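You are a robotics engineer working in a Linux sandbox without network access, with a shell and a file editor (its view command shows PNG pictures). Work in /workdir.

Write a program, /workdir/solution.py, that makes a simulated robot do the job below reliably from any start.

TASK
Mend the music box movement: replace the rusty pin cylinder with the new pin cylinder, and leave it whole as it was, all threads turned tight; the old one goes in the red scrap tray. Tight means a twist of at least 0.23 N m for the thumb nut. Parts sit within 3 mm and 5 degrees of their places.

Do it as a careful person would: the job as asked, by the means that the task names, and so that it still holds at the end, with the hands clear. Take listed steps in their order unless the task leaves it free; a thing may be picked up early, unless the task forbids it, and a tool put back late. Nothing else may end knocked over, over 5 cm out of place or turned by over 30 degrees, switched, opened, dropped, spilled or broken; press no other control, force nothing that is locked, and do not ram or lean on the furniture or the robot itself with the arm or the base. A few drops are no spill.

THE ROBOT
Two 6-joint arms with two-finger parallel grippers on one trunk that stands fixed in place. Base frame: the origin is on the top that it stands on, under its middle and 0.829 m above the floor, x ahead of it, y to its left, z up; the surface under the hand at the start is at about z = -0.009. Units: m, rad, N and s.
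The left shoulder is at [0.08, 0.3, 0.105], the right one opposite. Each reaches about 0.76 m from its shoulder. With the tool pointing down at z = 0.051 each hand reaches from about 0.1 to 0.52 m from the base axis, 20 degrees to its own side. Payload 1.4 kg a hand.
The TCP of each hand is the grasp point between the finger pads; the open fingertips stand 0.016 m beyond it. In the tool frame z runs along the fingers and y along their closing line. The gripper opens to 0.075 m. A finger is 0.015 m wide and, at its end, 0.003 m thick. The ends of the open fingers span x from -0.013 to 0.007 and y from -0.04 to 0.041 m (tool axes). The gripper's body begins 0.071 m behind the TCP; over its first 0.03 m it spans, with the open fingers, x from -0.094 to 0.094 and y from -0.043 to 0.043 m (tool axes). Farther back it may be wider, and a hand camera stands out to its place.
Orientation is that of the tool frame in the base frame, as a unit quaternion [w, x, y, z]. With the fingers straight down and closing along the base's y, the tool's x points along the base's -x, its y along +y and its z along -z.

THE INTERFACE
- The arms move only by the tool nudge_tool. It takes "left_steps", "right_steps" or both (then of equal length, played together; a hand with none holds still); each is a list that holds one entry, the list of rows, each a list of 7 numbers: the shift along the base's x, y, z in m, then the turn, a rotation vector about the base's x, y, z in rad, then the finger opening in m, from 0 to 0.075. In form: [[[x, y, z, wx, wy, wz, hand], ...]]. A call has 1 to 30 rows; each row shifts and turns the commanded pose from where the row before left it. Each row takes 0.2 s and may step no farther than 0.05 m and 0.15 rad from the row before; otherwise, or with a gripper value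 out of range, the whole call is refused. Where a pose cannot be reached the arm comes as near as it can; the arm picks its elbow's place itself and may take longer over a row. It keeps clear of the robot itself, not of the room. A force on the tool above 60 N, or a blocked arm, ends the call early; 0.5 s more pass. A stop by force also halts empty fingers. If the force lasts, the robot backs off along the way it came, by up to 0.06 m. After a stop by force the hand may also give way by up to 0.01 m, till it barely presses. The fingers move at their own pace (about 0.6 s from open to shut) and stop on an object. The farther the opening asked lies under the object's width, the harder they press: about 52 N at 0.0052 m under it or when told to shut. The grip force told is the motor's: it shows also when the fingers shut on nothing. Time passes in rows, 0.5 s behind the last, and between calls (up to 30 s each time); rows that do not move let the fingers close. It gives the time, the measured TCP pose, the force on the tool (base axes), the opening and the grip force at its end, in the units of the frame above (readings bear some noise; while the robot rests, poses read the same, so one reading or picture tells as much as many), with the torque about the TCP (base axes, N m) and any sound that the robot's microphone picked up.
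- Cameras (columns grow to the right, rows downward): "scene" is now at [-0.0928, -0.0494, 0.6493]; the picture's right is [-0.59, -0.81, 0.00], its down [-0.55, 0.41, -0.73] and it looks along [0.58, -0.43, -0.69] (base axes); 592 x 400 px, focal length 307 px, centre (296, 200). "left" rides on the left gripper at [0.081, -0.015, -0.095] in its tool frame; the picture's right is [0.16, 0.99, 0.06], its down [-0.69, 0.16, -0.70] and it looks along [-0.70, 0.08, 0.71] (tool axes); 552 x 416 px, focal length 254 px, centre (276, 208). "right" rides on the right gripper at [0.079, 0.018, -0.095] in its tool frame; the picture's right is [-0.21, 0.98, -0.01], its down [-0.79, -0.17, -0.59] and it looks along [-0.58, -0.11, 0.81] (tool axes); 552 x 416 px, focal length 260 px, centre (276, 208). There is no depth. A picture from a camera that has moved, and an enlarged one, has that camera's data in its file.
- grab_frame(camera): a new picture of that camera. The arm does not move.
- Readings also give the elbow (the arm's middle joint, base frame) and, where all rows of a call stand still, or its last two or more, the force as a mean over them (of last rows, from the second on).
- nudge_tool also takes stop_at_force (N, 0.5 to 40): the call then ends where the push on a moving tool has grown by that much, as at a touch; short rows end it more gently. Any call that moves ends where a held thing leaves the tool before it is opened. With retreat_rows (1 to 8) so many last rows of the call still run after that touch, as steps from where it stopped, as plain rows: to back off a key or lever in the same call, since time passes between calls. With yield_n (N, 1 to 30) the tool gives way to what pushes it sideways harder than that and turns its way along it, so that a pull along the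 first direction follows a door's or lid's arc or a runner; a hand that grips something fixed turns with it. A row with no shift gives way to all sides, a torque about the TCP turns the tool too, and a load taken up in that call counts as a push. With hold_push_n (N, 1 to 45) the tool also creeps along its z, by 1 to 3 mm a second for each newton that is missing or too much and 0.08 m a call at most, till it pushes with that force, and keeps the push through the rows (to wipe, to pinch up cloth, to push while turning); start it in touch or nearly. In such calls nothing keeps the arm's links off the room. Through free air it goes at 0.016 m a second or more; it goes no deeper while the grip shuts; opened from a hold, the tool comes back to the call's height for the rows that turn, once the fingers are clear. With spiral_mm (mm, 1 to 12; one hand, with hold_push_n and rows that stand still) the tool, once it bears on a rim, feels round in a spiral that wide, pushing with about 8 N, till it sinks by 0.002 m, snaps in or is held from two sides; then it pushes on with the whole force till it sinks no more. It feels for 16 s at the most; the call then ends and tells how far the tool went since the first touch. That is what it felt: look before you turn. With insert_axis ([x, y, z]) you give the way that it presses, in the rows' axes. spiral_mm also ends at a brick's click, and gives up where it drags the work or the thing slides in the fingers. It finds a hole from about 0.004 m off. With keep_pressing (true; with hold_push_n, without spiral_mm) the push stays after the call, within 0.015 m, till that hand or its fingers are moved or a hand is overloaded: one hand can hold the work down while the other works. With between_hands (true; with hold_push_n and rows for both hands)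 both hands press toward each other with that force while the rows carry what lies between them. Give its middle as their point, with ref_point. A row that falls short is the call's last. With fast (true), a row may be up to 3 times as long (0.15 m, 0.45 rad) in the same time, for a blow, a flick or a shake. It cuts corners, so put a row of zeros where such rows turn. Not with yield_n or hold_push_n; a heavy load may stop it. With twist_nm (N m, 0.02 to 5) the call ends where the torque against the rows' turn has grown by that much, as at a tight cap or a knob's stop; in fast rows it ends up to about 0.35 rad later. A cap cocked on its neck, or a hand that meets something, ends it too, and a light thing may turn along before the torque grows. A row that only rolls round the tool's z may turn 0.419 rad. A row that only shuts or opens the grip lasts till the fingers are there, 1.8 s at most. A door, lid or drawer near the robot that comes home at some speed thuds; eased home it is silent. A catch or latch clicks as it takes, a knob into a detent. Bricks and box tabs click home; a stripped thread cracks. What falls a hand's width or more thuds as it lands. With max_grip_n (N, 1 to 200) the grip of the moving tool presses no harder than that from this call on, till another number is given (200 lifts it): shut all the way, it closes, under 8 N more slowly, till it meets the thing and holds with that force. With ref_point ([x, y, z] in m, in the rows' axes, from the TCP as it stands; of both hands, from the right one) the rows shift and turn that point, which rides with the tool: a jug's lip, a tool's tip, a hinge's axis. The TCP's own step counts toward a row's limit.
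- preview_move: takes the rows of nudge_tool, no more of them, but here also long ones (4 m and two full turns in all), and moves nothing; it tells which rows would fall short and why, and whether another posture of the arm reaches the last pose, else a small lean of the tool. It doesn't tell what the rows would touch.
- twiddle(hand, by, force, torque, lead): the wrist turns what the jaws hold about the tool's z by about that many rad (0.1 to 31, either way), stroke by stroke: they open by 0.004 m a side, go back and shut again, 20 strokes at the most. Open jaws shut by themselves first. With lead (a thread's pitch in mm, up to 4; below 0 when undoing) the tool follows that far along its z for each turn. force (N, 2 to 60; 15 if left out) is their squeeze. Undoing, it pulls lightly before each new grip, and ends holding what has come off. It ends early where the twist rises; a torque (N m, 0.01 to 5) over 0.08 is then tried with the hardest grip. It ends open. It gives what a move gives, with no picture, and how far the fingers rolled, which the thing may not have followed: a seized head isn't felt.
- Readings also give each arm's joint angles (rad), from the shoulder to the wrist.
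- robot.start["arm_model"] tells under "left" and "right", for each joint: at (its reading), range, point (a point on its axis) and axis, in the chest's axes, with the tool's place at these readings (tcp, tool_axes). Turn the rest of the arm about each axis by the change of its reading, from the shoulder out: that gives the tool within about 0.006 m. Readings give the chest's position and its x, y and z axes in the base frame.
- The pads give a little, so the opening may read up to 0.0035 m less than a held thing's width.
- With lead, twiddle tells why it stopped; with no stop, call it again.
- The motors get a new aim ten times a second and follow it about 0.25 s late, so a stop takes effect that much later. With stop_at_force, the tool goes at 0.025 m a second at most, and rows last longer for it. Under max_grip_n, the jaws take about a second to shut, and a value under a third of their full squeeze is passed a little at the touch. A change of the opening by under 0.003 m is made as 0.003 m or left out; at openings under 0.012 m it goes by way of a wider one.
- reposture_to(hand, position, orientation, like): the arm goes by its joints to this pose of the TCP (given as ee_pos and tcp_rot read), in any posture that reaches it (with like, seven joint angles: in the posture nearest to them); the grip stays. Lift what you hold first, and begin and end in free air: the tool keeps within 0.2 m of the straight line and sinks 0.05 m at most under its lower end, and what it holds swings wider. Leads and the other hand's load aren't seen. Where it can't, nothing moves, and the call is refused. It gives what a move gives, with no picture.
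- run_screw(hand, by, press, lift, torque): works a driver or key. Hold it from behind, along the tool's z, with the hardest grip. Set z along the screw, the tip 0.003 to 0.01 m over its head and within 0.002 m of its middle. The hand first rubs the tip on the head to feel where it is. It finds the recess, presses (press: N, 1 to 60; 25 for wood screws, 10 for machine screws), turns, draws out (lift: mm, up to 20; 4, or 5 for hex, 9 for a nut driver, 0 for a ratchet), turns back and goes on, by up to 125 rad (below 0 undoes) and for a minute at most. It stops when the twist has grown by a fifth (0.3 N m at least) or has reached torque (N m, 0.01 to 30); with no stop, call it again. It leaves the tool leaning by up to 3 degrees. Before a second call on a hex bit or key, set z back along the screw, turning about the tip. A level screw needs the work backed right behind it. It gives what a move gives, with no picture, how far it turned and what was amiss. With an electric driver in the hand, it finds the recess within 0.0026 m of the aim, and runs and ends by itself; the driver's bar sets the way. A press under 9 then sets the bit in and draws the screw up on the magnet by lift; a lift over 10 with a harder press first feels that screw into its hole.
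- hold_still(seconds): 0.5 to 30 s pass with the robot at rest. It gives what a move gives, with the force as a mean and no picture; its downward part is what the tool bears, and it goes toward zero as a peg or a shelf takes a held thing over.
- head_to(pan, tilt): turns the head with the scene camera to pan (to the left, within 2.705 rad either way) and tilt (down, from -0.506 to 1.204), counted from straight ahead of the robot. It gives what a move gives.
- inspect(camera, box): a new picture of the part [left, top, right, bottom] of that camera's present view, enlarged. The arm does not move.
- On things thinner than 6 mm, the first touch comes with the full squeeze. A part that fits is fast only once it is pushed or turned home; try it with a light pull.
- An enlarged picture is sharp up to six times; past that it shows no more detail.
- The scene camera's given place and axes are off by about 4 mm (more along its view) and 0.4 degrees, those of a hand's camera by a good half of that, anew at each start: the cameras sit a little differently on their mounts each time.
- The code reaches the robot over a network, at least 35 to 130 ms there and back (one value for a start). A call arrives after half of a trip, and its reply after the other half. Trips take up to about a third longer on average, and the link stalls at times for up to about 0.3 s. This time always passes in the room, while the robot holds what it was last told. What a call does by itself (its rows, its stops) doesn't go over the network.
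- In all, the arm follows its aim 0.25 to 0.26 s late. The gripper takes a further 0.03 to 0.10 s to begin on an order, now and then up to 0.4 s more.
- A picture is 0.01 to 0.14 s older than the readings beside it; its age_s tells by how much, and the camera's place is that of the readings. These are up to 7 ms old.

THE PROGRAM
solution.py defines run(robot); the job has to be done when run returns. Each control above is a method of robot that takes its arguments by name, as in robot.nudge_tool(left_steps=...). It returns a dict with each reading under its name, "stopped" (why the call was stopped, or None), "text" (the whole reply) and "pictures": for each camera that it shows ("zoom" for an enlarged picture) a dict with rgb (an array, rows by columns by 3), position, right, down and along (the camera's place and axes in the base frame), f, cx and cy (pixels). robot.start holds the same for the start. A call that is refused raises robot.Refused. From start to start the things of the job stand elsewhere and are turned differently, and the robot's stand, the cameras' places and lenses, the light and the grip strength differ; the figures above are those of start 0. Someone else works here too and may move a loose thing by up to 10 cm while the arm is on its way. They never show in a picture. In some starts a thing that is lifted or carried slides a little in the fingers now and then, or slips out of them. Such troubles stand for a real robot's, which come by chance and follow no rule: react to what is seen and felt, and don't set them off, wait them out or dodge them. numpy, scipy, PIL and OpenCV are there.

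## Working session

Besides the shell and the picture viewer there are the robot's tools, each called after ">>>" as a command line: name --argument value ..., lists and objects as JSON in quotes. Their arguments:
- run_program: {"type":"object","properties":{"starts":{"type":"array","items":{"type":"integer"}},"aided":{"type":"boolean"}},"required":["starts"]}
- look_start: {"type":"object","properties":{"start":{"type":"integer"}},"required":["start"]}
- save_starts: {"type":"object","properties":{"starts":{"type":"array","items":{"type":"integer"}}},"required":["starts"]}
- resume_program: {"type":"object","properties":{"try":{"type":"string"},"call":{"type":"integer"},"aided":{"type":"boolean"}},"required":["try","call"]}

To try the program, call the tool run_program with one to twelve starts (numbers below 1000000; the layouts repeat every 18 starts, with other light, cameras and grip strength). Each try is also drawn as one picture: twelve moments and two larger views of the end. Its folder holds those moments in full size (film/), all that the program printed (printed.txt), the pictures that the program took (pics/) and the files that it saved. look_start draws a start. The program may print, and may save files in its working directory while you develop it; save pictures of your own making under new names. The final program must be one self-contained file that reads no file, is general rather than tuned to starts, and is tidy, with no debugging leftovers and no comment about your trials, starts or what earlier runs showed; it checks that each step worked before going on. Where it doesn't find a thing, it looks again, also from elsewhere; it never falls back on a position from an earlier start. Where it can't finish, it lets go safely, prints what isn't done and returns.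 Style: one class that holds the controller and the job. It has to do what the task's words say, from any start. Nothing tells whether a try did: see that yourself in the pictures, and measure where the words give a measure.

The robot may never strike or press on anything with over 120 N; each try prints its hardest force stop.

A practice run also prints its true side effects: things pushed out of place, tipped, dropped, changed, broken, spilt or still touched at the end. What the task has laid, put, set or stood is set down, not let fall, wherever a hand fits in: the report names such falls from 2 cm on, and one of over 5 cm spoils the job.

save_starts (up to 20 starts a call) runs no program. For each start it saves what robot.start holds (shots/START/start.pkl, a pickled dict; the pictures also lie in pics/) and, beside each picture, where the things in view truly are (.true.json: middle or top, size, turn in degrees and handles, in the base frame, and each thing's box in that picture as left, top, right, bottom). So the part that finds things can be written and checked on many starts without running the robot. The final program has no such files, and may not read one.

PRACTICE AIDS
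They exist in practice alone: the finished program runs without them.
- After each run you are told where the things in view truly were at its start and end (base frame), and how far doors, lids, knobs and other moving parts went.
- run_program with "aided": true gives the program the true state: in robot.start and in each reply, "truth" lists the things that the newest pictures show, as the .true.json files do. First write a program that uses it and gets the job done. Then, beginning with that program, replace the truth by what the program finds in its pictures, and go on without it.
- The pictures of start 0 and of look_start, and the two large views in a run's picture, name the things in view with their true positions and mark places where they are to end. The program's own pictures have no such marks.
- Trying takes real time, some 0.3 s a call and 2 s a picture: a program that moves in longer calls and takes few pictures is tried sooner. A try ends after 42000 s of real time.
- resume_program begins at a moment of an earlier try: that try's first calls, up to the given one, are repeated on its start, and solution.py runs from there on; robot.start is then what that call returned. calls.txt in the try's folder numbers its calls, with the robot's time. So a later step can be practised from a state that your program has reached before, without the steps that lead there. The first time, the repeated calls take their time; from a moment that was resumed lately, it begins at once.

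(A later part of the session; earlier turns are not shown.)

```bash
cd /workdir && ls && wc -l src/*.py && cat src/a_geom.py src/b_parts.py
```

```text
__pycache__
devlib.py
dl
exp.py
exp_drop.py
exp_full.py
final.sh
lg
lgs
mk.sh
pics
runs
shots
solution.py
src
src_bak032
src_bak035
start0
tools
  454 src/a_geom.py
   54 src/b_parts.py
  492 src/c_job.py
  601 src/d_job.py
  133 src/x_core.py
    9 src/y_setup.py
   80 src/z_dev.py
 1823 total
from contextlib import suppress
from itertools import groupby
from types import SimpleNamespace

import cv2
import numpy as np
from scipy.spatial import KDTree
from scipy.spatial.transform import Rotation

MM = 0.001
UP = np.array([0.0, 0.0, 1.0])
TONES = np.float32([[0.33, 1.2, 0.4], [0.34, -1.2, 0.4], [0.33, 0, -0.8]])  # rgb to grey, red-green, yellow-blue


# ---------------------------------------------------------------- poses

def turn(vector):
    return Rotation.from_rotvec(vector).as_matrix()


def turn_of(matrix):
    return Rotation.from_matrix(matrix[:3, :3]).as_rotvec()


def pose(place=(0, 0, 0), axes=None):
    out = np.eye(4)
    out[:3, 3] = place
    if axes is not None:
        out[:3, :3] = axes[:3, :3]
    return out


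def flat(place, yaw):
    return pose(place, turn(yaw * UP))


def inverse(frame):
    return pose(-frame[:3, :3].T @ frame[:3, 3], frame[:3, :3].T)


def carry(frame, points):
    return np.asarray(points, float) @ frame[:3, :3].T + frame[:3, 3]


def shifted(frame, shift, spin=(0, 0, 0)):
    return pose(frame[:3, 3] + shift, turn(spin) @ frame[:3, :3])


def between(start, end):
    """Shift and rotation vector, in base axes, that lead from one pose to the other."""
    return np.r_[end[:3, 3] - start[:3, 3], turn_of(end[:3, :3] @ start[:3, :3].T)]


def yaw_of(frame):
    """Heading of a frame, taken from its y axis."""
    return np.arctan2(-frame[0, 1], frame[1, 1])


def wrap(angle, period=2 * np.pi):
    return (angle + period / 2) % period - period / 2


def second(pair):
    return pair[1]


def length(vector):
    return np.linalg.norm(vector, axis=-1)


def unit(vector):
    return vector / np.maximum(length(vector)[..., None], 1e-12)


# ---------------------------------------------------------------- shapes

def prism(*rings):
    """Convex solid through rings of corners (mm): its planes, and its edges with their two faces' normals."""
    rings = np.asarray(rings, float) * MM
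    nexts, count = np.roll(rings, -1, 1), rings.shape[1]
    cap = np.tile(np.cross(rings[0], nexts[0]).sum(0), (1, count, 1))
    normals = unit(np.vstack([cap, np.cross(nexts[1:] - rings[:-1], rings[1:] - nexts[:-1]), cap]))
    on = np.vstack([rings[:1], (rings[1:] + nexts[1:] + rings[:-1] + nexts[:-1]) / 4, rings[-1:]])
    normals *= np.sign(np.sum(normals * (on - rings.mean((0, 1))), 2))[..., None]
    around = np.stack([rings, nexts, normals[:-1], normals[1:]], 2)
    upward = np.stack([rings[:-1], rings[1:], normals[1:-1], np.roll(normals[1:-1], 1, 1)], 2)
    faces = slice(count - 1, 1 - count)
    return {"normals": normals.reshape(-1, 3)[faces], "offsets": np.sum(normals * on, 2).ravel()[faces],
            "edges": np.vstack([around, upward]).reshape(-1, 4, 3), "corners": rings.reshape(-1, 3)}


def oblong(x0, x1, y0, y1, z):
    return [(x0, y0, z), (x1, y0, z), (x1, y1, z), (x0, y1, z)]


def box(x0, x1, y0, y1, z0, z1):
    return prism(oblong(x0, x1, y0, y1, z0), oblong(x0, x1, y0, y1, z1))


def open_box(x, y, height, wall):
    """A floor and four walls that reach x and y from the origin."""
    return [box(-x, x, -y, y, 0, wall), *[box(s * x, s * (x - wall), -y, y, 0, height) for s in (-1, 1)],
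            *[box(-x, x, s * y, s * (y - wall), 0, height) for s in (-1, 1)]]


def rounded_box(x0, x1, y0, y1, z0, z1, radius):
    quarter = np.linspace(0, np.pi / 2, 4)
    angles = np.concatenate([quarter + k * np.pi / 2 for k in (2, 3, 0, 1)])
    rings = []
    for z, lifts in ((z0 + radius, quarter - np.pi / 2), (z1 - radius, quarter)):
        middles = np.repeat(oblong(x0 + radius, x1 - radius, y0 + radius, y1 - radius, z), 4, 0)
        for lift in 0.9 * lifts:
            rings.append(middles + radius * np.c_[np.cos(lift) * np.cos(angles), np.cos(lift) * np.sin(angles),
                                                  np.full(16, np.sin(lift))])
    return prism(*rings)


def circle(a, b, radius, level):
    count = 48 if radius > 8 else 20
    angles = np.arange(count) * 2 * np.pi / count
    radius = radius * (1 + (np.pi / count) ** 2 / 3)
    return np.c_[a + radius * np.cos(angles), b + radius * np.sin(angles), np.full(count, level)]


def post(x, y, radius, z0, z1):
    return prism(circle(x, y, radius, z0), circle(x, y, radius, z1))


def roller(x, z, radius, y0, y1):
    return prism(circle(x, z, radius, y0)[:, [0, 2, 1]], circle(x, z, radius, y1)[:, [0, 2, 1]])


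def scaled(shape, scale):
    return [{"normals": s["normals"], "offsets": s["offsets"] * scale, "corners": s["corners"] * scale,
             "edges": s["edges"] * np.array([scale, scale, 1, 1])[:, None]} for s in shape]


def placed(shape, frame):
    """A shape moved to a pose."""
    axes = frame[:3, :3].T
    return [{"normals": s["normals"] @ axes, "offsets": s["offsets"] + s["normals"] @ axes @ frame[:3, 3],
             "edges": s["edges"] @ axes + np.outer([1, 1, 0, 0], frame[:3, 3]), "corners": carry(frame, s["corners"])}
            for s in shape]


def lattice(x, y, step=0.005):
    """Level points within x and y of the origin."""
    return np.mgrid[-x:x + 1e-6:step, -y:y + 1e-6:step, :1].reshape(3, -1).T


def corners(shape, frame):
    return carry(frame, np.concatenate([solid["corners"] for solid in shape]))


def skin(shape, spacing=0.005):
    """Points spread along the edges of a shape."""
    ends = np.concatenate([solid["edges"][:, :2] for solid in shape])
    points = np.concatenate([np.linspace(a, b, 2 + int(length(b - a) / spacing)) for a, b in ends])
    return points[np.unique(np.round(points / (0.6 * spacing)), axis=0, return_index=True)[1]]


def clearance(points, bodies):
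    """How near each set of points comes to the bodies, whose solids count as boxes."""
    gap = np.full(points.shape[:-2], 1.0)
    for shape, frame in bodies:
        local = carry(inverse(frame), points)
        for solid in shape:
            outside = np.maximum(solid["corners"].min(0) - local, local - solid["corners"].max(0))
            gap = np.minimum(gap, (length(np.maximum(outside, 0)) + np.minimum(outside.max(-1), 0)).min(-1))
    return gap


def hidden(points, eye, bodies):
    """Which points lie behind any of the bodies, each a (shape, pose), as seen from the eye."""
    out = np.zeros(len(points), bool)
    for shape, frame in bodies:
        back = inverse(frame)
        start = carry(back, points)
        rays = unit(carry(back, eye) - start)
        for solid in shape:
            middle = solid["corners"].mean(0)
            reach = length(solid["corners"] - middle).max()
            near = np.flatnonzero(~out & (length(np.cross(middle - start, rays)) < reach))
            room = solid["offsets"] - 0.03 * MM - start[near] @ solid["normals"].T
            rate = rays[near] @ solid["normals"].T + 1e-12
            enter = np.where(rate < 0, room / rate, 0).max(1, initial=0)
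            out[near] = enter < np.where(rate > 0, room / rate, np.inf).min(1, initial=np.inf)
    return out


# ---------------------------------------------------------------- pictures

def make_view(picture, camera=None):
    if camera is None:
        camera = pose(picture["position"], Rotation.from_matrix(
            np.c_[picture["right"], picture["down"], picture["along"]]).as_matrix())
    rgb = np.asarray(picture["rgb"], np.uint8)
    tones = cv2.GaussianBlur(rgb.astype(np.float32), (0, 0), 0.7) @ TONES
    return {"rgb": rgb, "tones": tones, "camera": camera, "f": picture["f"],
            "centre": np.array([picture["cx"] - 0.5, picture["cy"] - 0.5]), "size": np.array(rgb.shape[1::-1])}


def project(view, points):
    local = carry(inverse(view["camera"]), points)
    return view["centre"] + view["f"] * local[..., :2] / np.maximum(local[..., 2:], 0.01)


def on_level(view, pixels, height):
    """Where the rays of these pixels meet a level plane."""
    flat_rays = (np.asarray(pixels, float) - view["centre"]) / view["f"]
    rays = np.concatenate([flat_rays, np.ones_like(flat_rays[..., :1])], -1) @ view["camera"][:3, :3].T
    eye = view["camera"][:3, 3]
    return eye + rays * (height - eye[2]) / np.minimum(rays[..., 2:], -0.02)


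def within(view, pixels, margin=3):
    return np.all((pixels > margin) & (pixels < view["size"] - 1 - margin), -1)


def shown(view, points, bodies):
    """Which points lie in the picture, and not behind any of the bodies."""
    inside = within(view, project(view, points))
    inside[inside] = ~hidden(points[inside], view["camera"][:3, 3], bodies)
    return inside


def pick(image, pixels):
    pixels = np.float32(pixels)
    rows = pixels.reshape(len(pixels), -1, 2)
    got = cv2.remap(image, rows[..., 0], rows[..., 1], cv2.INTER_LINEAR, borderMode=cv2.BORDER_REPLICATE)
    return got.reshape(pixels.shape[:-1] + image.shape[2:])


def outline(view, shape, frame, others=(), spacing=4):
    """Points along the edges of a shape that the view shows, and the edges' directions, in the shape's axes."""
    edges = np.concatenate([solid["edges"] for solid in shape])
    eye = carry(inverse(frame), view["camera"][:3, 3])
    facing = np.sum(edges[:, 2:] * (eye - edges[:, :1]), 2) > 0
    sharp = np.sum(edges[:, 2] * edges[:, 3], 1) < 0.7
    keep = (facing[:, 0] ^ facing[:, 1]) | (sharp & facing[:, 0])
    ends = project(view, carry(frame, edges[:, :2]))
    spans = np.minimum(length(ends[:, 1] - ends[:, 0]), 1500) * keep
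    total = np.cumsum(spans)
    marks = np.arange(spacing / 2, total[-1], spacing)
    index = np.searchsorted(total, marks)
    along = edges[index, 1] - edges[index, 0]
    share = ((total[index] - marks) / spans[index])[:, None]
    points = edges[index, 1] - along * share
    proud = points + 0.02 * MM * (edges[index, 2] + edges[index, 3])
    keep = shown(view, carry(frame, proud), [(shape, frame), *others])
    outline.last = (index[keep], share[keep])  # DEV
    return points[keep], unit(along[keep])


def across(view, points, directions):
    """Pixels of edge points, and the edges' normals in the picture."""
    pixels = project(view, points)
    along = unit(project(view, points + 0.1 * MM * directions) - pixels)
    return pixels, np.c_[-along[:, 1], along[:, 0]]


def traced(view, shape, frame, others):
    points, directions = outline(view, shape, frame, others)
    return across(view, carry(frame, points), directions @ frame[:3, :3].T)


def nearest_edges(view, pixels, normals, reach):
    """For each edge point, the distance along its normal to the likeliest edge, and that edge's weight."""
    steps = np.arange(-np.ceil(reach) - 2, np.ceil(reach) + 3)
    line = pixels[:, None] + steps[:, None] * normals[:, None]
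    side = 1.5 * np.c_[-normals[:, 1], normals[:, 0]][:, None]
    profile = sum(pick(view["tones"], line + k * side) for k in (-1, 0, 1)) / 3
    slope = length(profile[:, 2:] - profile[:, :-2])
    before, here, after = slope[:, :-2], slope[:, 1:-1], slope[:, 2:]
    contrast = here / (profile[:, 2:-2, 0] + 40)
    strength = contrast ** 2 / (contrast ** 2 + 0.1 ** 2) * ((here >= before) & (here > after))
    best = np.argmax(strength * (1 + contrast) * np.exp(-(steps[2:-2] / reach) ** 2), 1)
    at = np.arange(len(best)), best
    fine = (before[at] - after[at]) / np.minimum(2 * (before[at] + after[at] - 2 * here[at]), -1e-6)
    return steps[2:-2][best] + np.clip(fine, -0.5, 0.5), strength[at]


def fit(views, shape, guess, leeway, others=(), reaches=(8, 5, 3, 2), start=None):
    """Moves a shape till its edges lie on the pictures' edges.

    leeway: how far the guess may be off along and about each base axis.
    Returns the pose and the share of the outline that the pictures bear out.
    """
    frame, stiff, support = guess if start is None else start, np.diag(1 / np.square(leeway)), 0.0
    for reach in reaches:
        matches = []
        for view in views:
            points, directions = outline(view, shape, frame, others)
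            if len(points) >= 8:
                pixels, normals = across(view, carry(frame, points), directions @ frame[:3, :3].T)
                offset, weight = nearest_edges(view, pixels, normals, reach)
                matches.append((view, points, pixels + offset[:, None] * normals, normals, weight))
        if not matches:
            return frame, 0.0
        for _ in range(5):
            matrix, pull, borne = stiff.copy(), stiff @ between(frame, guess), []
            for view, points, targets, normals, weight in matches:
                world = carry(frame, points)
                local = carry(inverse(view["camera"]), world)
                miss = np.sum((targets - project(view, world)) * normals, 1)
                slope = np.c_[normals, -np.sum(normals * local[:, :2], 1) / local[:, 2]]
                slope = slope * view["f"] / local[:, 2:] @ view["camera"][:3, :3].T
                rows = np.c_[slope, np.cross(world - frame[:3, 3], slope)]
                trust = 0.2 * weight / (1 + (miss / (0.4 * reach)) ** 2) ** 2
                matrix += rows.T @ (rows * trust[:, None])
                pull += rows.T @ (trust * miss)
                borne.append(weight * np.exp(-(miss / 1.5) ** 2))
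            step = np.linalg.solve(matrix, pull)
            frame = shifted(frame, step[:3], step[3:])
        support = float(np.concatenate(borne).mean())
    return frame, support


def edge_maps(view):
    """For eight directions, how clearly an edge runs across each (half-size picture)."""
    if "maps" not in view:
        tones = view["tones"]
        gx, gy = (cv2.Sobel(tones, -1, k, 1 - k) / (4 * (tones[..., :1] + 40)) for k in (1, 0))
        xx, xy, yy = (cv2.pyrDown(np.sum(a * b, 2)) for a, b in ((gx, gx), (gx, gy), (gy, gy)))
        view["maps"] = []
        for angle in np.arange(8) * np.pi / 8:
            c, s = np.float32([np.cos(2 * angle), np.sin(2 * angle)])
            clear = np.maximum((xx - yy) * c + 2 * xy * s, 0) / (xx + yy + 1e-9)
            strength = clear ** 3 * (xx + yy) / (xx + yy + 0.08 ** 2)
            view["maps"].append(cv2.GaussianBlur(strength, (0, 0), 0.7))
    return view["maps"]


def cells(pixels, normals):
    """The edge map, the row and the column of each edge point."""
    return np.int32(np.round(np.arctan2(normals[:, 1], normals[:, 0]) * 8 / np.pi)) % 8, *np.int32(pixels.T[::-1] / 2 + 0.5)


def best_shifts(view, pixels, normals, radius, count):
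    """The shifts in the picture that lay most of the edge points on edges: (score, shift) pairs."""
    r = max(1, int(radius / 2))
    maps = [cv2.copyMakeBorder(m, r, r, r, r, cv2.BORDER_CONSTANT, value=0.1) for m in edge_maps(view)]
    votes = np.zeros((2 * r + 1, 2 * r + 1), np.float32)
    for k, v, u in zip(*cells(pixels, normals)):
        votes += maps[k][v:v + 2 * r + 1, u:u + 2 * r + 1]
    found = []
    for _ in range(count):
        _, score, _, at = cv2.minMaxLoc(votes)
        found.append((score / len(pixels), 2.0 * (np.array(at) - r)))
        cv2.circle(votes, at, 3, 0, -1)
    return found


def search(view, shape, guesses, radius, others=(), count=3, level=True):
    """The best starting poses within radius (m) of the guesses, shifted on the level or across the view."""
    found = []
    for guess in guesses:
        points, directions = outline(view, shape, guess, others, 5)
        if len(points) < 8:
            continue
        world = carry(guess, points)
        middle = world.mean(0)
        per_pixel = carry(inverse(view["camera"]), middle)[2] / view["f"]
        pixels, normals = across(view, world, directions @ guess[:3, :3].T)
        for score, shift in best_shifts(view, pixels, normals, min(radius / per_pixel, 400), count):
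            if level:
                move = on_level(view, project(view, middle) + shift, middle[2]) - middle
            else:
                move = view["camera"][:3, :2] @ shift * per_pixel
            found.append((score, shifted(guess, move)))
    return [frame for _, frame in sorted(found, key=lambda pair: -pair[0])[:count]]


def best_fit(view, shape, starts, leeway, others, guess=None):
    """Fits from each start, and refines the best. Without a guess, each start is its own."""
    fits = [(*fit([view], shape, s if guess is None else guess, leeway, others, (8, 5, 3), s), s) for s in starts]
    if not fits:
        return guess, 0.0
    found, _, start = max(fits, key=second)
    return fit([view], shape, start if guess is None else guess, leeway, others, (5, 3, 2), found)


def discount(view, known, screens):
    """Marks the edges of known bodies in a view, so that they do not count for anything else."""
    maps = np.array(edge_maps(view))
    marks = np.zeros(maps.shape, np.uint8)
    for shape, frame in known:
        for k, v, u in zip(*cells(*traced(view, shape, frame, screens))):
            cv2.circle(marks[k], (int(u), int(v)), round(1 + view["f"] / 350), 1, -1)
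    view["known"] = marks + np.roll(marks, 1, 0) + np.roll(marks, -1, 0) > 0
    view["maps"] = np.where(view["known"], np.minimum(maps, 0.2), maps)


def own_support(view, shape, frame, screens):
    """The share of a shape's outline that a view bears out apart from the marked edges."""
    pixels, normals = traced(view, shape, frame, screens)
    new = ~view["known"][cells(pixels, normals)]
    if new.sum() < 8:
        return 0.0
    offset, weight = nearest_edges(view, pixels[new], normals[new], 2)
    whole = len(outline({**view, "centre": view["centre"] + 2000, "size": view["size"] + 4000}, shape, frame)[0])
    return np.sum(weight * np.exp(-(offset / 1.5) ** 2)) / max(new.sum(), 0.5 * whole)


def standing_out(view, shape, middle, yaws, known, grounds, count=4):
    """Level poses round the middle at which something of this shape differs from the grounds, the best first.

    known: bodies to pass over. grounds: for each kind of ground, points that mostly show it.
    """
    step, reach = 0.002, 90
    grid = np.moveaxis(np.mgrid[-reach:reach + 1, -reach:reach + 1, :1], 0, -1)[:, :, 0] * step + middle
    points = grid + shape[0]["corners"].mean(0) * UP
    tints = np.log(np.float32(view["rgb"]) + 20) @ (TONES * np.float32([0.4, 1, 1]))
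    odd = np.ones(grid.shape[:2])
    for ground in grounds:
        ground = ground[shown(view, ground, known)]
        if len(ground) > 5:
            tint = np.median(pick(tints, project(view, ground)), 0)
            odd = np.minimum(odd, np.maximum(length(pick(tints, project(view, points)) - tint) / 0.2 - 0.8, 0))
    odd[~shown(view, points.reshape(-1, 3), known).reshape(odd.shape)] = 0.25
    top = pick(view["rgb"], project(view, points))  # DEV
    scores = []
    for yaw in yaws:
        plan = np.zeros((91, 91))
        for solid in shape:
            rim = np.int32(np.round(carry(flat(0, yaw), solid["corners"])[:, 1::-1] / step) + 45)
            cv2.fillConvexPoly(plan, cv2.convexHull(rim), 1)
        ring = cv2.dilate(plan, np.ones((9, 9))) - cv2.dilate(plan, np.ones((3, 3)))
        scores.append(cv2.filter2D(odd, -1, plan / plan.sum() - 0.7 * ring / ring.sum()))
    best, found = np.max(scores, 0), []
    while len(found) < count and best.max() > 0.4:
        column, row = cv2.minMaxLoc(best)[3]
        standing_out.scores = ([] if not found else standing_out.scores) + [round(float(best.max()), 2)]; standing_out.maps = top, odd  # DEV
        found.append(flat(grid[row, column], yaws[np.argmax([score[row, column] for score in scores])]))
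        cv2.circle(best, (column, row), 14, 0, -1)
    return found


def green(rgb):
    red, leaf, blue = np.moveaxis(np.float32(rgb), -1, 0)
    return (leaf > 1.04 * red) & (leaf > 0.92 * blue) & (blue > 0.4 * leaf)


def patches(view, mask, height):
    """The mask's patches laid on a level plane: pose, width and length of the oblong round each, and its area."""
    mask = cv2.morphologyEx(np.uint8(mask), cv2.MORPH_OPEN, np.ones((2, 2)))
    found = []
    for contour in cv2.findContours(mask, cv2.RETR_EXTERNAL, cv2.CHAIN_APPROX_SIMPLE)[0]:
        if cv2.arcLength(contour, True) > 80:
            hull = cv2.convexHull(np.float32(on_level(view, contour[:, 0], height)[:, :2]))
            middle, size, angle = cv2.minAreaRect(hull)
            yaw = wrap(np.radians(angle) + (size[0] > size[1]) * np.pi / 2, np.pi)
            found.append((flat((*middle, height), yaw), *sorted(size), cv2.contourArea(hull)))
    return found


# ---------------------------------------------------------------- the parts, in mm at their nominal size
# The movement's axes: origin on its underside midway between the studs, x away from the comb, y away from the key.

SIDES = (-1, 1)
MOVEMENT = [
    rounded_box(-55.35, 44.9, -81.2, 81.2, 0.4, 18.9, 3.35), box(-47.5, 39.9, -73.9, 73.9, 21.1, 21.2),  # base
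    box(-41.9, -29.15, -27.1, 31, 21.2, 33.7), box(-29.15, -9.5, -27.1, 31, 32.5, 33.7),  # comb
    *[post(-35.25, y, 2.75, 33.7, 34.3) for y in (-15.3, 19)], post(27.3, -26, 11, 21.2, 34),  # screws, spring drum
    *[solid for s in SIDES for solid in (
        post(0, 63 * s, 6.65, 21.2, 46.2),  # pillar and stud
        prism(*[circle(0, 63 * s, r, z) for r, z in ((2.85, 46.2), (2.85, 60.8), (1.95, 62.35))]),
        box(-8.35, 26.6, 40.4 * s, 49.6 * s, 21.2, 39.6), box(-8.3, 8.3, 51.35 * s, 55.2 * s, 21.2, 45.9),  # bearing
        box(-8.35, -3.45, 40.4 * s, 49.6 * s, 39.6, 45.9), box(3.45, 26.6, 40.4 * s, 49.6 * s, 39.6, 45.9))]]
KEEPER = [
    box(17.15, 28.5, -39.3, 39.3, 0, 4.2), post(22.85, 0, 5.5, 4.2, 19.2),
    *[solid for s in SIDES for solid in (
        box(-10.45, 10.45, 39.3 * s, 72.45 * s, 0, 4.2), box(10.45, 28.5, 39.3 * s, 50.4 * s, 0, 4.2),
        post(0, 63 * s, 3.7, 3, 4.21))]]
CYLINDER = [roller(0, 0, 11.4, -30.45, 33.3), roller(0, 0, 13.5, -35.5, -30.45), roller(0, 0, 2.8, -50, 50)]
NUT = [post(0, 0, 11.95, -9.55, 0), post(0, 0, 6.5, -12.5, -9.55), post(0, 0, 3.1, -12.51, 0.01)]
BOARD = [
    box(-100, 100, -190.5, 190.5, -7.5, -0.5), box(-93.6, 93.6, -184.2, 184.2, -0.1, 0),  # plank, green mat
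    *[solid for s in SIDES for solid in (  # the new cylinder's cradle
        box(39.5, 56.6, -119.4 + 39.2 * s, -119.4 + 48.6 * s, 0, 19.3),
        box(39.5, 44.7, -119.4 + 39.2 * s, -119.4 + 48.6 * s, 19.3, 26.3),
        box(51.4, 56.6, -119.4 + 39.2 * s, -119.4 + 48.6 * s, 19.3, 26.3),
        box(39.5, 56.6, -119.4 + 51.1 * s, -119.4 + 55.2 * s, 0, 26.4))]]
KEY = [box(5, 43, -110, -81, 0, 24)]
AROUND = [box(135, 400, -400, 400, 0, 100), *[box(-120, 135, 250 * s, 400 * s, 0, 50) for s in SIDES]]  # other things
CAMERA = [box(5, 100, -43, 43, -125, -71)]
TIPS = np.array([-1.5, 0, 16]) * MM  # the middle of the fingertips in the tool's axes
WRIST = np.array([-46, 0, -165]) * MM  # where the wrist's axes meet


def part(**measures):
    return SimpleNamespace(**{name: np.multiply(value, MM) for name, value in measures.items()})


def fingers(opening, ends_only=False):
    """The fingers, and the gripper's body, in the tool's axes."""
    half, solids = opening / 2 / MM, []
    for s in SIDES:
        rings = [oblong(x0, x1, s * (half + y0), s * (half + y1), z) for x0, x1, y0, y1, z in (
            (-6.8, 4.8, 0, 3, 16), (-30.3, 5.4, 0.7, 7.5, -11.2), (-46.6, 5.4, 2, 15.3, -30), (-55, 6, 2, 32, -71))]
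        tip, middle, root = (prism(a, b) for a, b in zip(rings, rings[1:]))
        solids += [{**tip, "edges": tip["edges"][np.r_[0:4, 8:12]]}, {**middle, "edges": middle["edges"][8:]}]
        solids += [] if ends_only else [root]
    return solids + ([] if ends_only else [box(-80, 5, -50, 50, -110, -68)])


def hand_down(yaw):
    return turn(yaw * UP) @ np.diag([-1.0, 1.0, -1.0])
```

```bash
cd /workdir && cat src/c_job.py
```

```text
# ---------------------------------------------------------------- the job

NUTS = ("key side nut", "far side nut")
CYLINDERS = ("rusty cylinder", "new cylinder")
SHAPES = {"board": BOARD, "movement": MOVEMENT, "keeper": KEEPER,
          **dict.fromkeys(NUTS, NUT), **dict.fromkeys(CYLINDERS, CYLINDER)}
# seat: a part's place in the movement; loose: how far over that it rests unscrewed; way_in: the heights through which
# it is lowered; end: how far from its middle it bears; handle: the middle of what the fingers hold; width: how wide
# that is; deep: how far past it the fingertips go.
PARTS = {
    "keeper": part(seat=(0, 0, 46.4), loose=0, way_in=(21, 8, -3), end=63, handle=(22.85, 0, 12.7), width=11, deep=4.5),
    **{name: part(seat=(0, 63 * s, 63.3), loose=5.75, way_in=(17, 2.5), end=0, handle=(0, 0, -4.8), width=23.9, deep=3.2)
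       for name, s in zip(NUTS, SIDES)},
    **{name: part(seat=(0, 0, 42.4), loose=0, way_in=(11, -3), end=45, handle=(0, 0, 0), width=22.8, deep=5.5)
       for name in CYLINDERS}}
# How a fallen part may lie: its turn about its own x and y.
TUMBLES = {"keeper": [(0, 0), (0, 0.4), (0, -0.4), (0.25, 0), (-0.25, 0), (0, 0.9), (0, -0.9), (0, np.pi / 2)],
           **dict.fromkeys(NUTS, [(0, tilt) for tilt in np.linspace(0, np.pi, 7)]),
           **dict.fromkeys(CYLINDERS, [(0, 0), (0.3, 0), (-0.3, 0)])}
CRADLE = np.array([48.2, -119.3, 22.2]) * MM
PITCH = 1 * MM / (2 * np.pi)  # the threads' rise for each radian
TIGHT, TWIST = 0.28, 0.44  # N m over the twist of a free nut: the least that is taken as tight, and what is tried for
ROLL = 2.04  # how far the wrist is rolled either way
LEAN = 0.72  # how far the hand leans to right a fallen part
CLEAR = 0.112  # the hand's height over the mat on its ways
SEEN = 0.5  # the share of an outline that a picture has to bear out
PLAY = np.array([5, 11, 0, -14, 10, 11, 9]) * 1e-3  # how far friction lets each joint trail (rad)
STIFFNESS = np.array([80, 80, 80, 80, 40, 10, 10])  # of each joint (N m / rad)
DOUBT = np.array([1, 1, 0, 1, 4, 4, 4, 1, 1, 1])  # how far each joint, and the arm's foot along x, y, z, may read wrong
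REST = np.zeros(6)


def rise(height):
    return np.r_[height * UP, 0, 0, 0]


def error_effects(jacobian):
    """The tool's shift and turn for an error in each of the doubtful readings."""
    return np.c_[jacobian, np.eye(6, 3)] * DOUBT


class Repair:
    def __init__(self, robot):
        self.robot = robot
        self.arms = {side: SimpleNamespace(side=side, model=robot.start["arm_model"][side], offsets=0 * DOUBT, push=0,
                                           lens=make_view(robot.start["pictures"][side]), opening=0.06, ready=False)
                     for side in ("right", "left")}
        self.arm = self.arms["right"]
        self.take(robot.start)
        for arm in self.arms.values():
            arm.aim, arm.home = arm.read, shifted(arm.read, (-0.08, 0, 0.02))
            arm.mount = arm.given_mount = inverse(arm.read) @ arm.lens["camera"]
        self.scene = make_view(robot.start["pictures"]["scene"])
        self.things = {}  # name: what holds it, and its pose there
        self.blocked = []  # poses that the hand did not get to
        self.scale, self.mat, self.tray = 1.0, 0.004, None

    # ------------------------------------------------------------ the arms

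    def take(self, reply):
        self.reply = reply
        for side, arm in self.arms.items():
            axes = Rotation.from_quat(np.roll(reply[side + "_tcp_rot"], -1)).as_matrix()
            arm.read = pose(reply[side + "_ee_pos"], axes)
            arm.jacobian = self.chain(arm.model, reply[side + "_joint angles"])[1]

    def reading(self, name):
        return self.reply[f"{self.arm.side}_{name}"]

    def chain(self, model, angles):
        """The tool's pose at these joint angles, and its shift and turn for a turn of each joint."""
        frame, axes, points = pose(self.reply["chest position"]), [], []
        turns = turn(np.subtract(angles, model["at"])[:, None] * model["axis"])
        for axis, point, spin in zip(model["axis"], model["point"], turns):
            axes.append(frame[:3, :3] @ axis)
            points.append(carry(frame, point))
            frame = frame @ pose(point - spin @ point, spin)
        tool = frame @ pose(model["tcp"], np.transpose(model["tool_axes"]))
        return tool, np.c_[np.cross(axes, tool[:3, 3] - points), axes].T

    def outward(self, frame):
        return frame[:2, 3] - self.arm.model["point"][0][:2]

    def bearing(self, frame):
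        """The heading at which the wrist has as much room to roll either way."""
        return np.arctan2(*self.outward(frame)[::-1])

    def error(self, jacobian):
        """The shift and turn from the pose as read to the true one, in a posture with this jacobian."""
        return np.reshape(error_effects(jacobian) @ self.arm.offsets, (2, 3))

    def believe(self, hand):
        """Takes this as the hand's true pose."""
        change = np.linalg.pinv(error_effects(self.arm.jacobian)) @ between(self.frame("hand"), hand)
        self.arm.offsets = self.arm.offsets + change

    def heading(self, frame):
        return self.bearing(frame) + wrap(yaw_of(frame) - self.bearing(frame))

    def roll(self, frame):
        return self.heading(frame) - self.bearing(frame @ pose(WRIST))

    def posture(self, frame):
        """With the hand truly at this pose: what the arm reads, its jacobian, and whether it gets there."""
        model = self.arm.model
        limits = 0.99 * np.transpose(model["range"])
        angles = np.array([self.bearing(frame @ pose(WRIST)), *model["at"][1:6], -self.roll(frame)])
        for _ in range(10):
            angles = np.clip(angles, *limits)
            tool, jacobian = self.chain(model, angles)
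            read = shifted(frame, *-self.error(jacobian))
            miss = between(tool, read)
            if length(miss) < 0.001:
                return read, jacobian, length(self.outward(read)) > 0.165
            angles = angles + np.clip(np.linalg.pinv(jacobian) @ miss, -0.5, 0.5)
        return read, jacobian, False

    def as_read(self, frame):
        return self.posture(frame)[0]

    def reaches(self, frame):
        read, _, reached = self.posture(frame)
        return reached and abs(self.roll(read)) < ROLL + 0.02

    def feasible(self, frame):
        """The pose with the wrist rolled no farther than it goes, and leant outward as far as the arm needs."""
        roll = self.roll(self.as_read(frame))
        frame = shifted(frame, 0, (np.clip(roll, -ROLL, ROLL) - roll) * UP)
        if length(self.outward(frame)) < 0.3:
            return frame
        axis = np.cross([*unit(self.outward(frame)), 0], UP)
        return next(filter(self.reaches, (shifted(frame, 0, a * axis) for a in np.arange(0, 0.7, 0.04))), frame)

    # ------------------------------------------------------------ moving

    def command(self, aim, push):
        """The pose to ask for, so that the soft joints press the hand down with that force at its aim."""
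        if not push:
            return aim
        jacobian = self.posture(aim)[1]
        return shifted(aim, *np.split(-push * jacobian @ (jacobian[2] / STIFFNESS), 2))

    def play(self, rows, **options):
        """Runs rows, each a step of the hand, a new opening of the fingers or a new push. Tells why they stopped."""
        arm, steps = self.arm, []
        aim, opening, push = arm.aim, arm.opening, arm.push
        command = self.command(aim, push)
        for row in rows:
            if np.isscalar(row):
                opening = row
            elif isinstance(row, dict):
                push = row["push"]
            else:
                aim = shifted(aim, row[:3], row[3:])
            before, command = command, self.command(aim, push)
            steps.append([*map(float, between(before, command).round(9)), float(opening)])
        self.take(self.robot.nudge_tool(**{arm.side + "_steps": [steps]}, **options))
        astray = self.reply["stopped"] or "out of reach" in self.reply["text"]
        arm.aim, arm.opening, arm.push = (arm.read, opening, 0) if astray else (aim, opening, push)
        for name in self.held():
            if self.reading("opening") < 0.5 * PARTS[name].width:
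                self.note(name, self.frame(name), "room")
                raise LookupError(f"the {name} slipped out of the fingers")
        return self.reply["stopped"]

    def way(self, *goals, pace=0.03):
        """Rows that lead the hand through these poses."""
        aims, start = [self.arm.aim], self.frame("aim")
        for end in goals:
            roll = self.heading(end) - self.heading(start)
            shift, lean = np.split(between(shifted(start, 0, roll * UP), end), 2)
            count = int(np.ceil(max(1, length(shift) / pace, (abs(roll) + length(lean)) / (10 * pace))))
            for share in np.arange(1, count + 1) / count:
                frame = shifted(shifted(start, share * shift, share * roll * UP), 0, share * lean)
                aims.append(self.as_read(self.feasible(frame)))
            start = end
        steps = [between(a, b) for a, b in zip(aims, aims[1:])]
        return [part for step in steps for n in [1 + int(length(step[3:]) / 0.33)] for part in [step / n] * n]

    def quiver(self, frame, first=2.2, count=10):
        """Rows of a fading to and fro at this pose, which frees the joints from their friction."""
        swings = np.r_[0, np.linspace(first, 0.8, count) * (-1) ** np.arange(count, 0, -1), 0]
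        return list(np.outer(np.diff(swings), self.posture(frame)[1] @ PLAY))

    def go(self, *goals, pace=0.03):
        rows = self.way(*goals, pace=pace)
        while rows and not self.play(rows[:30], fast=True):
            del rows[:30]

    def above(self, frame):
        return shifted(frame, max(self.mat + CLEAR - frame[2, 3], 0) * UP)

    def travel(self, goal):
        """Up, across and down to a pose in free air. What the hand misses by, beyond friction, is an error in its aim."""
        self.go(self.above(self.frame("hand")), self.above(goal), goal)
        miss = self.ease()[:3]
        if length(self.reading("ft_force")) < 10:
            self.arm.aim = shifted(self.arm.aim, miss - np.clip(miss, -0.007, 0.007))

    def ease(self):
        """A row that takes all push and twist off the hand."""
        return between(self.arm.aim, self.arm.read)

    def settle(self, goal, tolerance=1.3 * MM):
        """Brings the hand to rest at a pose. Unless something is in the way, the miss shows where it really aims."""
        for _ in range(3):
            self.play(self.way(goal) + self.quiver(goal), fast=True)
            miss = self.ease()
            self.log('settle', miss[:3] * 1000, np.degrees(miss[3:]), 'F%.1f' % length(self.reading("ft_force")))  # DEV
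            if length(self.reading("ft_force")) > 4 and length(miss[:3]) > 0.003:
                return
            self.arm.aim = shifted(self.arm.aim, np.clip(0.6 * miss[:3], -0.003, 0.003), 0.5 * miss[3:])
            if length(between(self.frame("hand"), goal)[:3] * [1, 1, 0.5]) < tolerance:
                return

    def glide(self, height):
        """Straight up or down, slowly, and quivering so that the hand keeps to the line."""
        goal = shifted(self.frame("aim"), height * UP)
        rows = self.way(goal, pace=max(0.002, abs(height) / 25)) + [REST] * 2
        self.play(np.add(rows, self.quiver(goal, 1.0, len(rows) - 1)), fast=True)

    def hover(self, frame):
        """Takes the hand over a place, or as near to that as suits the arm."""
        outward = self.outward(frame)
        frame = shifted(frame, [*unit(outward) * np.clip(length(outward), 0.2, 0.43) - outward, 0])
        self.travel(pose((*frame[:2, 3], self.mat + CLEAR), hand_down(self.bearing(frame))))

    def use(self, side):
        """Goes on with that arm. At first it learns how its camera sits and how far its joints read wrong."""
        if self.arm.side != side and self.arm.ready:
            self.travel(self.arm.home)
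        self.arm = self.arms[side]
        if not self.arm.ready:
            self.hover(self.frame("movement"))
            self.calibrate()
            self.overlook()
            self.arm.ready = True

    # ------------------------------------------------------------ where things are

    @staticmethod
    def need(result, trouble):
        if not result:
            raise RuntimeError(trouble)
        return result

    def frame(self, name):
        if name == "room":
            return np.eye(4)
        if name in ("hand", "aim"):
            return shifted(self.arm.read if name == "hand" else self.arm.aim, *self.error(self.arm.jacobian))
        holder, local = self.things[name]
        return self.frame(holder) @ local

    def holder(self, name):
        return self.things[name][0]

    def held(self):
        return [name for name in self.things if self.holder(name) == "hand"]

    def note(self, name, frame, holder=None):
        holder = holder or self.holder(name)
        self.things[name] = holder, inverse(self.frame(holder)) @ frame

    def shape(self, name):
        return self.tray if name == "tray" else scaled(SHAPES[name], self.scale)

    def seat(self, name, height=0.0):
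        return self.frame("movement") @ pose(PARTS[name].seat * self.scale + height * UP)

    def level(self, name):
        """A part's pose, taken as level unless it clearly leans."""
        frame = self.frame(name)
        return frame if frame[2, 2] < 0.99 and self.holder(name) == "room" else flat(frame[:3, 3], yaw_of(frame))

    def stance(self, name, spin=(0, 0, 0)):
        """The pose of a part that is turned like this and rests on the ground at the origin."""
        frame = pose(axes=turn(spin))
        return shifted(frame, -corners(self.shape(name), frame)[:, 2].min() * UP)

    def height(self, name):
        """How far a part is over its seat."""
        return self.frame(name)[2, 3] - self.seat(name)[2, 3]

    def misfit(self, name, target):
        """Shift and turn from a part to a target, without the turn of a round part about its own axis."""
        frame = self.frame(name)
        miss = between(frame, target)
        if name != "keeper":
            axis = 2 if name in NUTS else 1
            miss[3:] = np.cross(frame[:3, axis], target[:3, axis])
        return miss

    def bodies(self, *but):
        return [(self.shape(name), self.frame(name)) for name in self.things if name not in but]

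    def screens(self, name):
        """What may hide a thing."""
        return self.bodies(name, "board", "tray") + [(fingers(self.reading("opening")), self.frame("hand"))]

    def obstacles(self, *but):
        return self.bodies("board", *but) + [(self.shape("board")[2:] + AROUND, self.frame("board")),
                                             (scaled(KEY, self.scale), self.frame("movement"))]

    # ------------------------------------------------------------ seeing

    def look(self, points=None, margin=0.008, scene=False):
        """A new picture, enlarged to these points."""
        arm = self.arm
        lens = self.scene if scene else {**arm.lens, "camera": self.frame("hand") @ arm.mount}
        pixels = np.array([[0, 0], lens["size"]])
        if points is not None:
            around = np.reshape(points, (-1, 1, 3)) + margin * np.array(oblong(-1, 1, -1, 1, 0))
            pixels = np.clip(project(lens, around.reshape(-1, 3)), *pixels)
        size = np.round(lens["size"] * np.clip(np.max(np.ptp(pixels, axis=0) / lens["size"]), 1 / 6, 1))
        corner = np.clip(np.round((pixels.max(0) + pixels.min(0) - size) / 2), 0, lens["size"] - size)
        reply = self.robot.inspect(camera="scene" if scene else arm.side, box=[int(v) for v in (*corner, *corner + size)])
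        view = make_view(reply["pictures"]["zoom"])
        if not scene:
            arm.read = view["camera"] @ inverse(arm.given_mount)
            view["camera"] = self.frame("hand") @ arm.mount
        return view

    def face(self, point):
        x, y, z = point - self.scene["camera"][:3, 3]
        self.take(self.robot.head_to(pan=float(np.arctan2(y, x)), tilt=float(min(np.arctan2(-z, np.hypot(x, y)), 1.2))))
        self.take(self.robot.hold_still(seconds=0.5))
        self.scene = make_view(self.robot.grab_frame(camera="scene")["pictures"]["scene"])

    def calibrate(self):
        """Finds the camera's place on the hand from how it sees the fingers."""
        shape = fingers(self.reading("opening"), True)
        view = {**self.look(corners(shape, self.frame("hand")), 0.004), "camera": self.arm.given_mount}
        starts = search(view, shape, [np.eye(4)], 0.008, level=False)
        found, support = best_fit(view, shape, starts, [0.003] * 3 + [1e-5] * 3, (), np.eye(4))
        self.log('calib', found[:3, 3] * 1000, round(support, 2))  # DEV
        if support > 0.4:
            self.arm.mount = inverse(found) @ self.arm.given_mount

    def match(self, view, name, leeway):
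        """The pose near the known one at which the view shows a thing best, and how well it shows there."""
        shape, known = self.shape(name), self.frame(name)
        ray = unit(known[:3, 3] - view["camera"][:3, 3])
        found, support = known, 0.0
        for share in (1, 0.4, 0.25):
            spins = np.linspace(-1, 1, 5 + 2 * int(share * leeway[5] / 0.08)) if leeway[5] > 0.04 else [0]
            guesses = [shifted(found, share * depth * leeway[2] * ray, share * spin * leeway[5] * UP)
                       for depth in (-2, -1, 0, 1, 2) for spin in spins]
            self.note(name, found)
            others = self.screens(name)
            starts = [found, *search(view, shape, guesses, 3 * share * leeway[0], others, 3 if share == 1 else 5, False)]
            found, support = max((found, support), best_fit(view, shape, starts, leeway, others, known), key=second)
            if not 0.3 < support < SEEN + 0.12:
                break
        self.note(name, known)
        d = between(known, found); self.log(name[:8], d[:3] * 1000, np.degrees(d[3:]), 'S%.2f' % support + '*' * (share < 1), 'hand', (inverse(self.frame("hand")) @ found)[:3, 3] * 1000)  # DEV
        return found, support

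    def sight(self, shift=0.004, lean=0.015):
        """Looks at the movement. It stands level, so what differs in height and lean is the arm's error.

        When an arm sees it for the first time, all that differs is taken as that arm's error.
        """
        view = self.look(corners(self.shape("movement"), self.frame("movement")), 2.5 * shift)
        found, support = self.match(view, "movement", np.repeat([shift, lean], 3))
        if support < SEEN + 0.15:
            wider = self.match(view, "movement", [0.012, 0.012, shift, 2 * lean, 2 * lean, 0.4])
            found, support = max((found, support), wider, key=second)
        if support < SEEN + 0.06:
            return None
        if self.arm.ready:
            self.note("movement", flat((*found[:2, 3], self.mat), yaw_of(found)))
        self.believe(self.frame("movement") @ inverse(found) @ self.frame("hand"))
        view["camera"] = self.frame("hand") @ self.arm.mount
        return view

    def overlook(self):
        """Looks at the movement from above. If it is gone from there, the head's camera looks for it."""
        for _ in range(3):
            self.hover(self.frame("movement") @ pose((-0.02, 0, 0)))
            view = self.sight(0.008, 0.02 if self.arm.ready else 0.06)
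            if view:
                return view
            self.travel(self.arm.home)
            self.find_movement()
        raise RuntimeError("the hand's camera does not show the movement")

    def measure(self, name, view=None, shift=0.002, lean=0.002, yaw=0.02):
        """Corrects a part's pose from a picture. Tells how well it showed, or 0 if it did not."""
        own = view is None
        view = view or self.look(corners(self.shape(name), self.frame(name)), 0.004 + 3 * shift)
        leeway = [shift, shift, min(shift, 0.003), lean, lean, 0.001 if name in NUTS else yaw]
        found, support = self.match(view, name, leeway)
        if support < SEEN:
            return 0.0
        if own and self.holder(name) == "movement":
            slide = between(self.frame(name), found)[:3] * [1, 1, 0]
            self.note("movement", shifted(self.frame("movement"), slide))
        self.note(name, found)
        return support

    # ------------------------------------------------------------ finding

    def find_mat(self):
        for side in (-0.15, 0.25, -0.5):
            self.face(np.array([0.33, side, 0]))
            mats = [patch for patch in patches(self.scene, green(cv2.blur(self.scene["rgb"], (3, 3))), self.mat)
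                    if 0.1 < patch[1] < 0.3 and 0.15 < patch[2] < 0.6 and length(patch[0][:2, 3]) < 0.65]
            if mats:
                return max(mats, key=lambda patch: patch[3])[0]
        raise RuntimeError("the repair board is not in sight")

    def find_movement(self):
        """Finds the movement on the mat with the head's camera, and its size from the height that it seems to have."""
        mat, shape = self.find_mat(), self.shape("movement")
        for name in self.things:
            if self.holder(name) == "movement":
                shape = shape + placed(self.shape(name), self.things[name][1])
        leeway = [0.02, 0.02, 0.03, 0.005, 0.005, 0.1]
        spots = [mat @ pose((x, y, 0)) for x in (-0.05, 0.05) for y in np.arange(-2, 3) * 0.1]
        for yaws in (np.arange(-3, 4) * 0.1, np.arange(63) * 0.1):
            view = self.look(carry(mat, oblong(-0.13, 0.2, -0.26, 0.26, 0)), scene=True)
            starts = search(view, shape, [spot @ flat(0, yaw) for spot in spots for yaw in yaws], 0.06, count=6)
            found, support = best_fit(view, shape, starts, leeway, ())
            self.log('scene movement', found[:3, 3] * 1000, round(support, 2))  # DEV
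            view = self.look(corners(shape, found), 0.015, scene=True)
            eye = view["camera"][:3, 3]
            guesses = [shifted(found, share * (found[:3, 3] - eye)) for share in (-0.03, -0.015, 0, 0.015, 0.03)]
            found, support = best_fit(view, shape, search(view, shape, guesses, 0.01, level=False), leeway, ())
            self.log('scene movement', found[:3, 3] * 1000, round(support, 2))  # DEV
            if support > SEEN:
                share = (eye[2] - self.mat) / (eye[2] - found[2, 3])
                self.note("movement", flat(eye + share * (found[:3, 3] - eye), yaw_of(found)), "room")
                return share
        raise RuntimeError("the movement is not in sight")

    def find_board(self):
        mat, shape, others = self.find_mat(), self.shape("board"), self.bodies("board")
        for yaws in (np.arange(-3, 4) * 0.015, np.arange(-30, 31) * 0.02):
            view = self.look(carry(mat, oblong(-0.13, 0.15, -0.26, 0.26, 0)), scene=True)
            guesses = [mat @ flat(0, end + yaw) @ pose((0, y, 0))
                       for y in (-0.06, -0.02, 0.02, 0.06) for end in (0, np.pi) for yaw in yaws]
            starts = search(view, shape, guesses, 0.03, others, 6)
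            found, support = best_fit(view, shape, starts, [0.01, 0.01, 0.002, 0.005, 0.005, 0.03], others)
            self.log('scene board', found[:3, 3] * 1000, np.degrees([yaw_of(found)]), round(support, 2))  # DEV
            if support > SEEN:
                break
        self.need(support > 0.6 * SEEN, "the repair board's edges are not in sight")
        self.note("board", flat((*found[:2, 3], self.mat), yaw_of(found)), "room")
        return view

    def spot_tray(self, view):
        """Looks for a red patch of the tray's size. How red it shows depends on the camera, so several hues are tried."""
        hue, saturation, _ = cv2.split(cv2.cvtColor(np.float32(cv2.blur(view["rgb"], (3, 3))), cv2.COLOR_RGB2HSV))
        trays = [(frame, width, span) for limit in range(-4, 24, 3)
                 for frame, width, span, area in patches(view, ((hue + 30) % 360 < limit + 30) & (saturation > 0.4),
                                                         self.mat + 0.014)
                 if 0.055 < width < 0.098 and 0.11 < span < 0.175 and area > 0.88 * width * span
                 and length(frame[:2, 3] - self.frame("board")[:2, 3]) < 0.28
                 and length(frame[:2, 3] - self.frame("movement")[:2, 3]) > 0.07]
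        self.log('tray', len(trays), [np.r_[t[0][:2, 3] * 1000, np.degrees(yaw_of(t[0])), t[1] * 1000, t[2] * 1000] for t in trays[len(trays) // 2:][:1]])  # DEV
        if trays:
            frame, width, span = trays[len(trays) // 2]
            self.tray = open_box(width / 2 / MM, span / 2 / MM, 17, 3)
            self.note("tray", flat((*frame[:2, 3], self.mat), yaw_of(frame)), "room")
        return bool(trays)

    def lookouts(self, name):
        """Hovers where a thing was seen last, then over the board and round it."""
        spots = [self.frame(name)] if name in self.things else []
        spots += [self.frame("board") @ pose((x, y, 0)) for x, y in (
            (-0.03, -0.11), (0.06, -0.11), (-0.06, 0.08), (0.04, 0.08), (-0.02, -0.2), (-0.13, 0), (0, 0.2))]
        for spot in spots:
            self.hover(spot)
            yield spot

    def find_tray(self):
        for _ in self.lookouts("tray"):
            if self.spot_tray(self.look()) or self.spot_tray(self.look(self.frame("board")[:3, 3], 0.25, scene=True)):
                return
        raise RuntimeError("the scrap tray is not in sight")

    def survey(self):
        for name in ("keeper", "rusty cylinder", *NUTS):
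            self.things[name] = "movement", pose(PARTS[name].seat)
        self.scale *= self.find_movement()
        for name in ("keeper", "rusty cylinder", *NUTS):
            self.note(name, self.seat(name))
        self.spot_tray(self.find_board())
        self.note("new cylinder", self.frame("board") @ pose(CRADLE * self.scale), "room")
```

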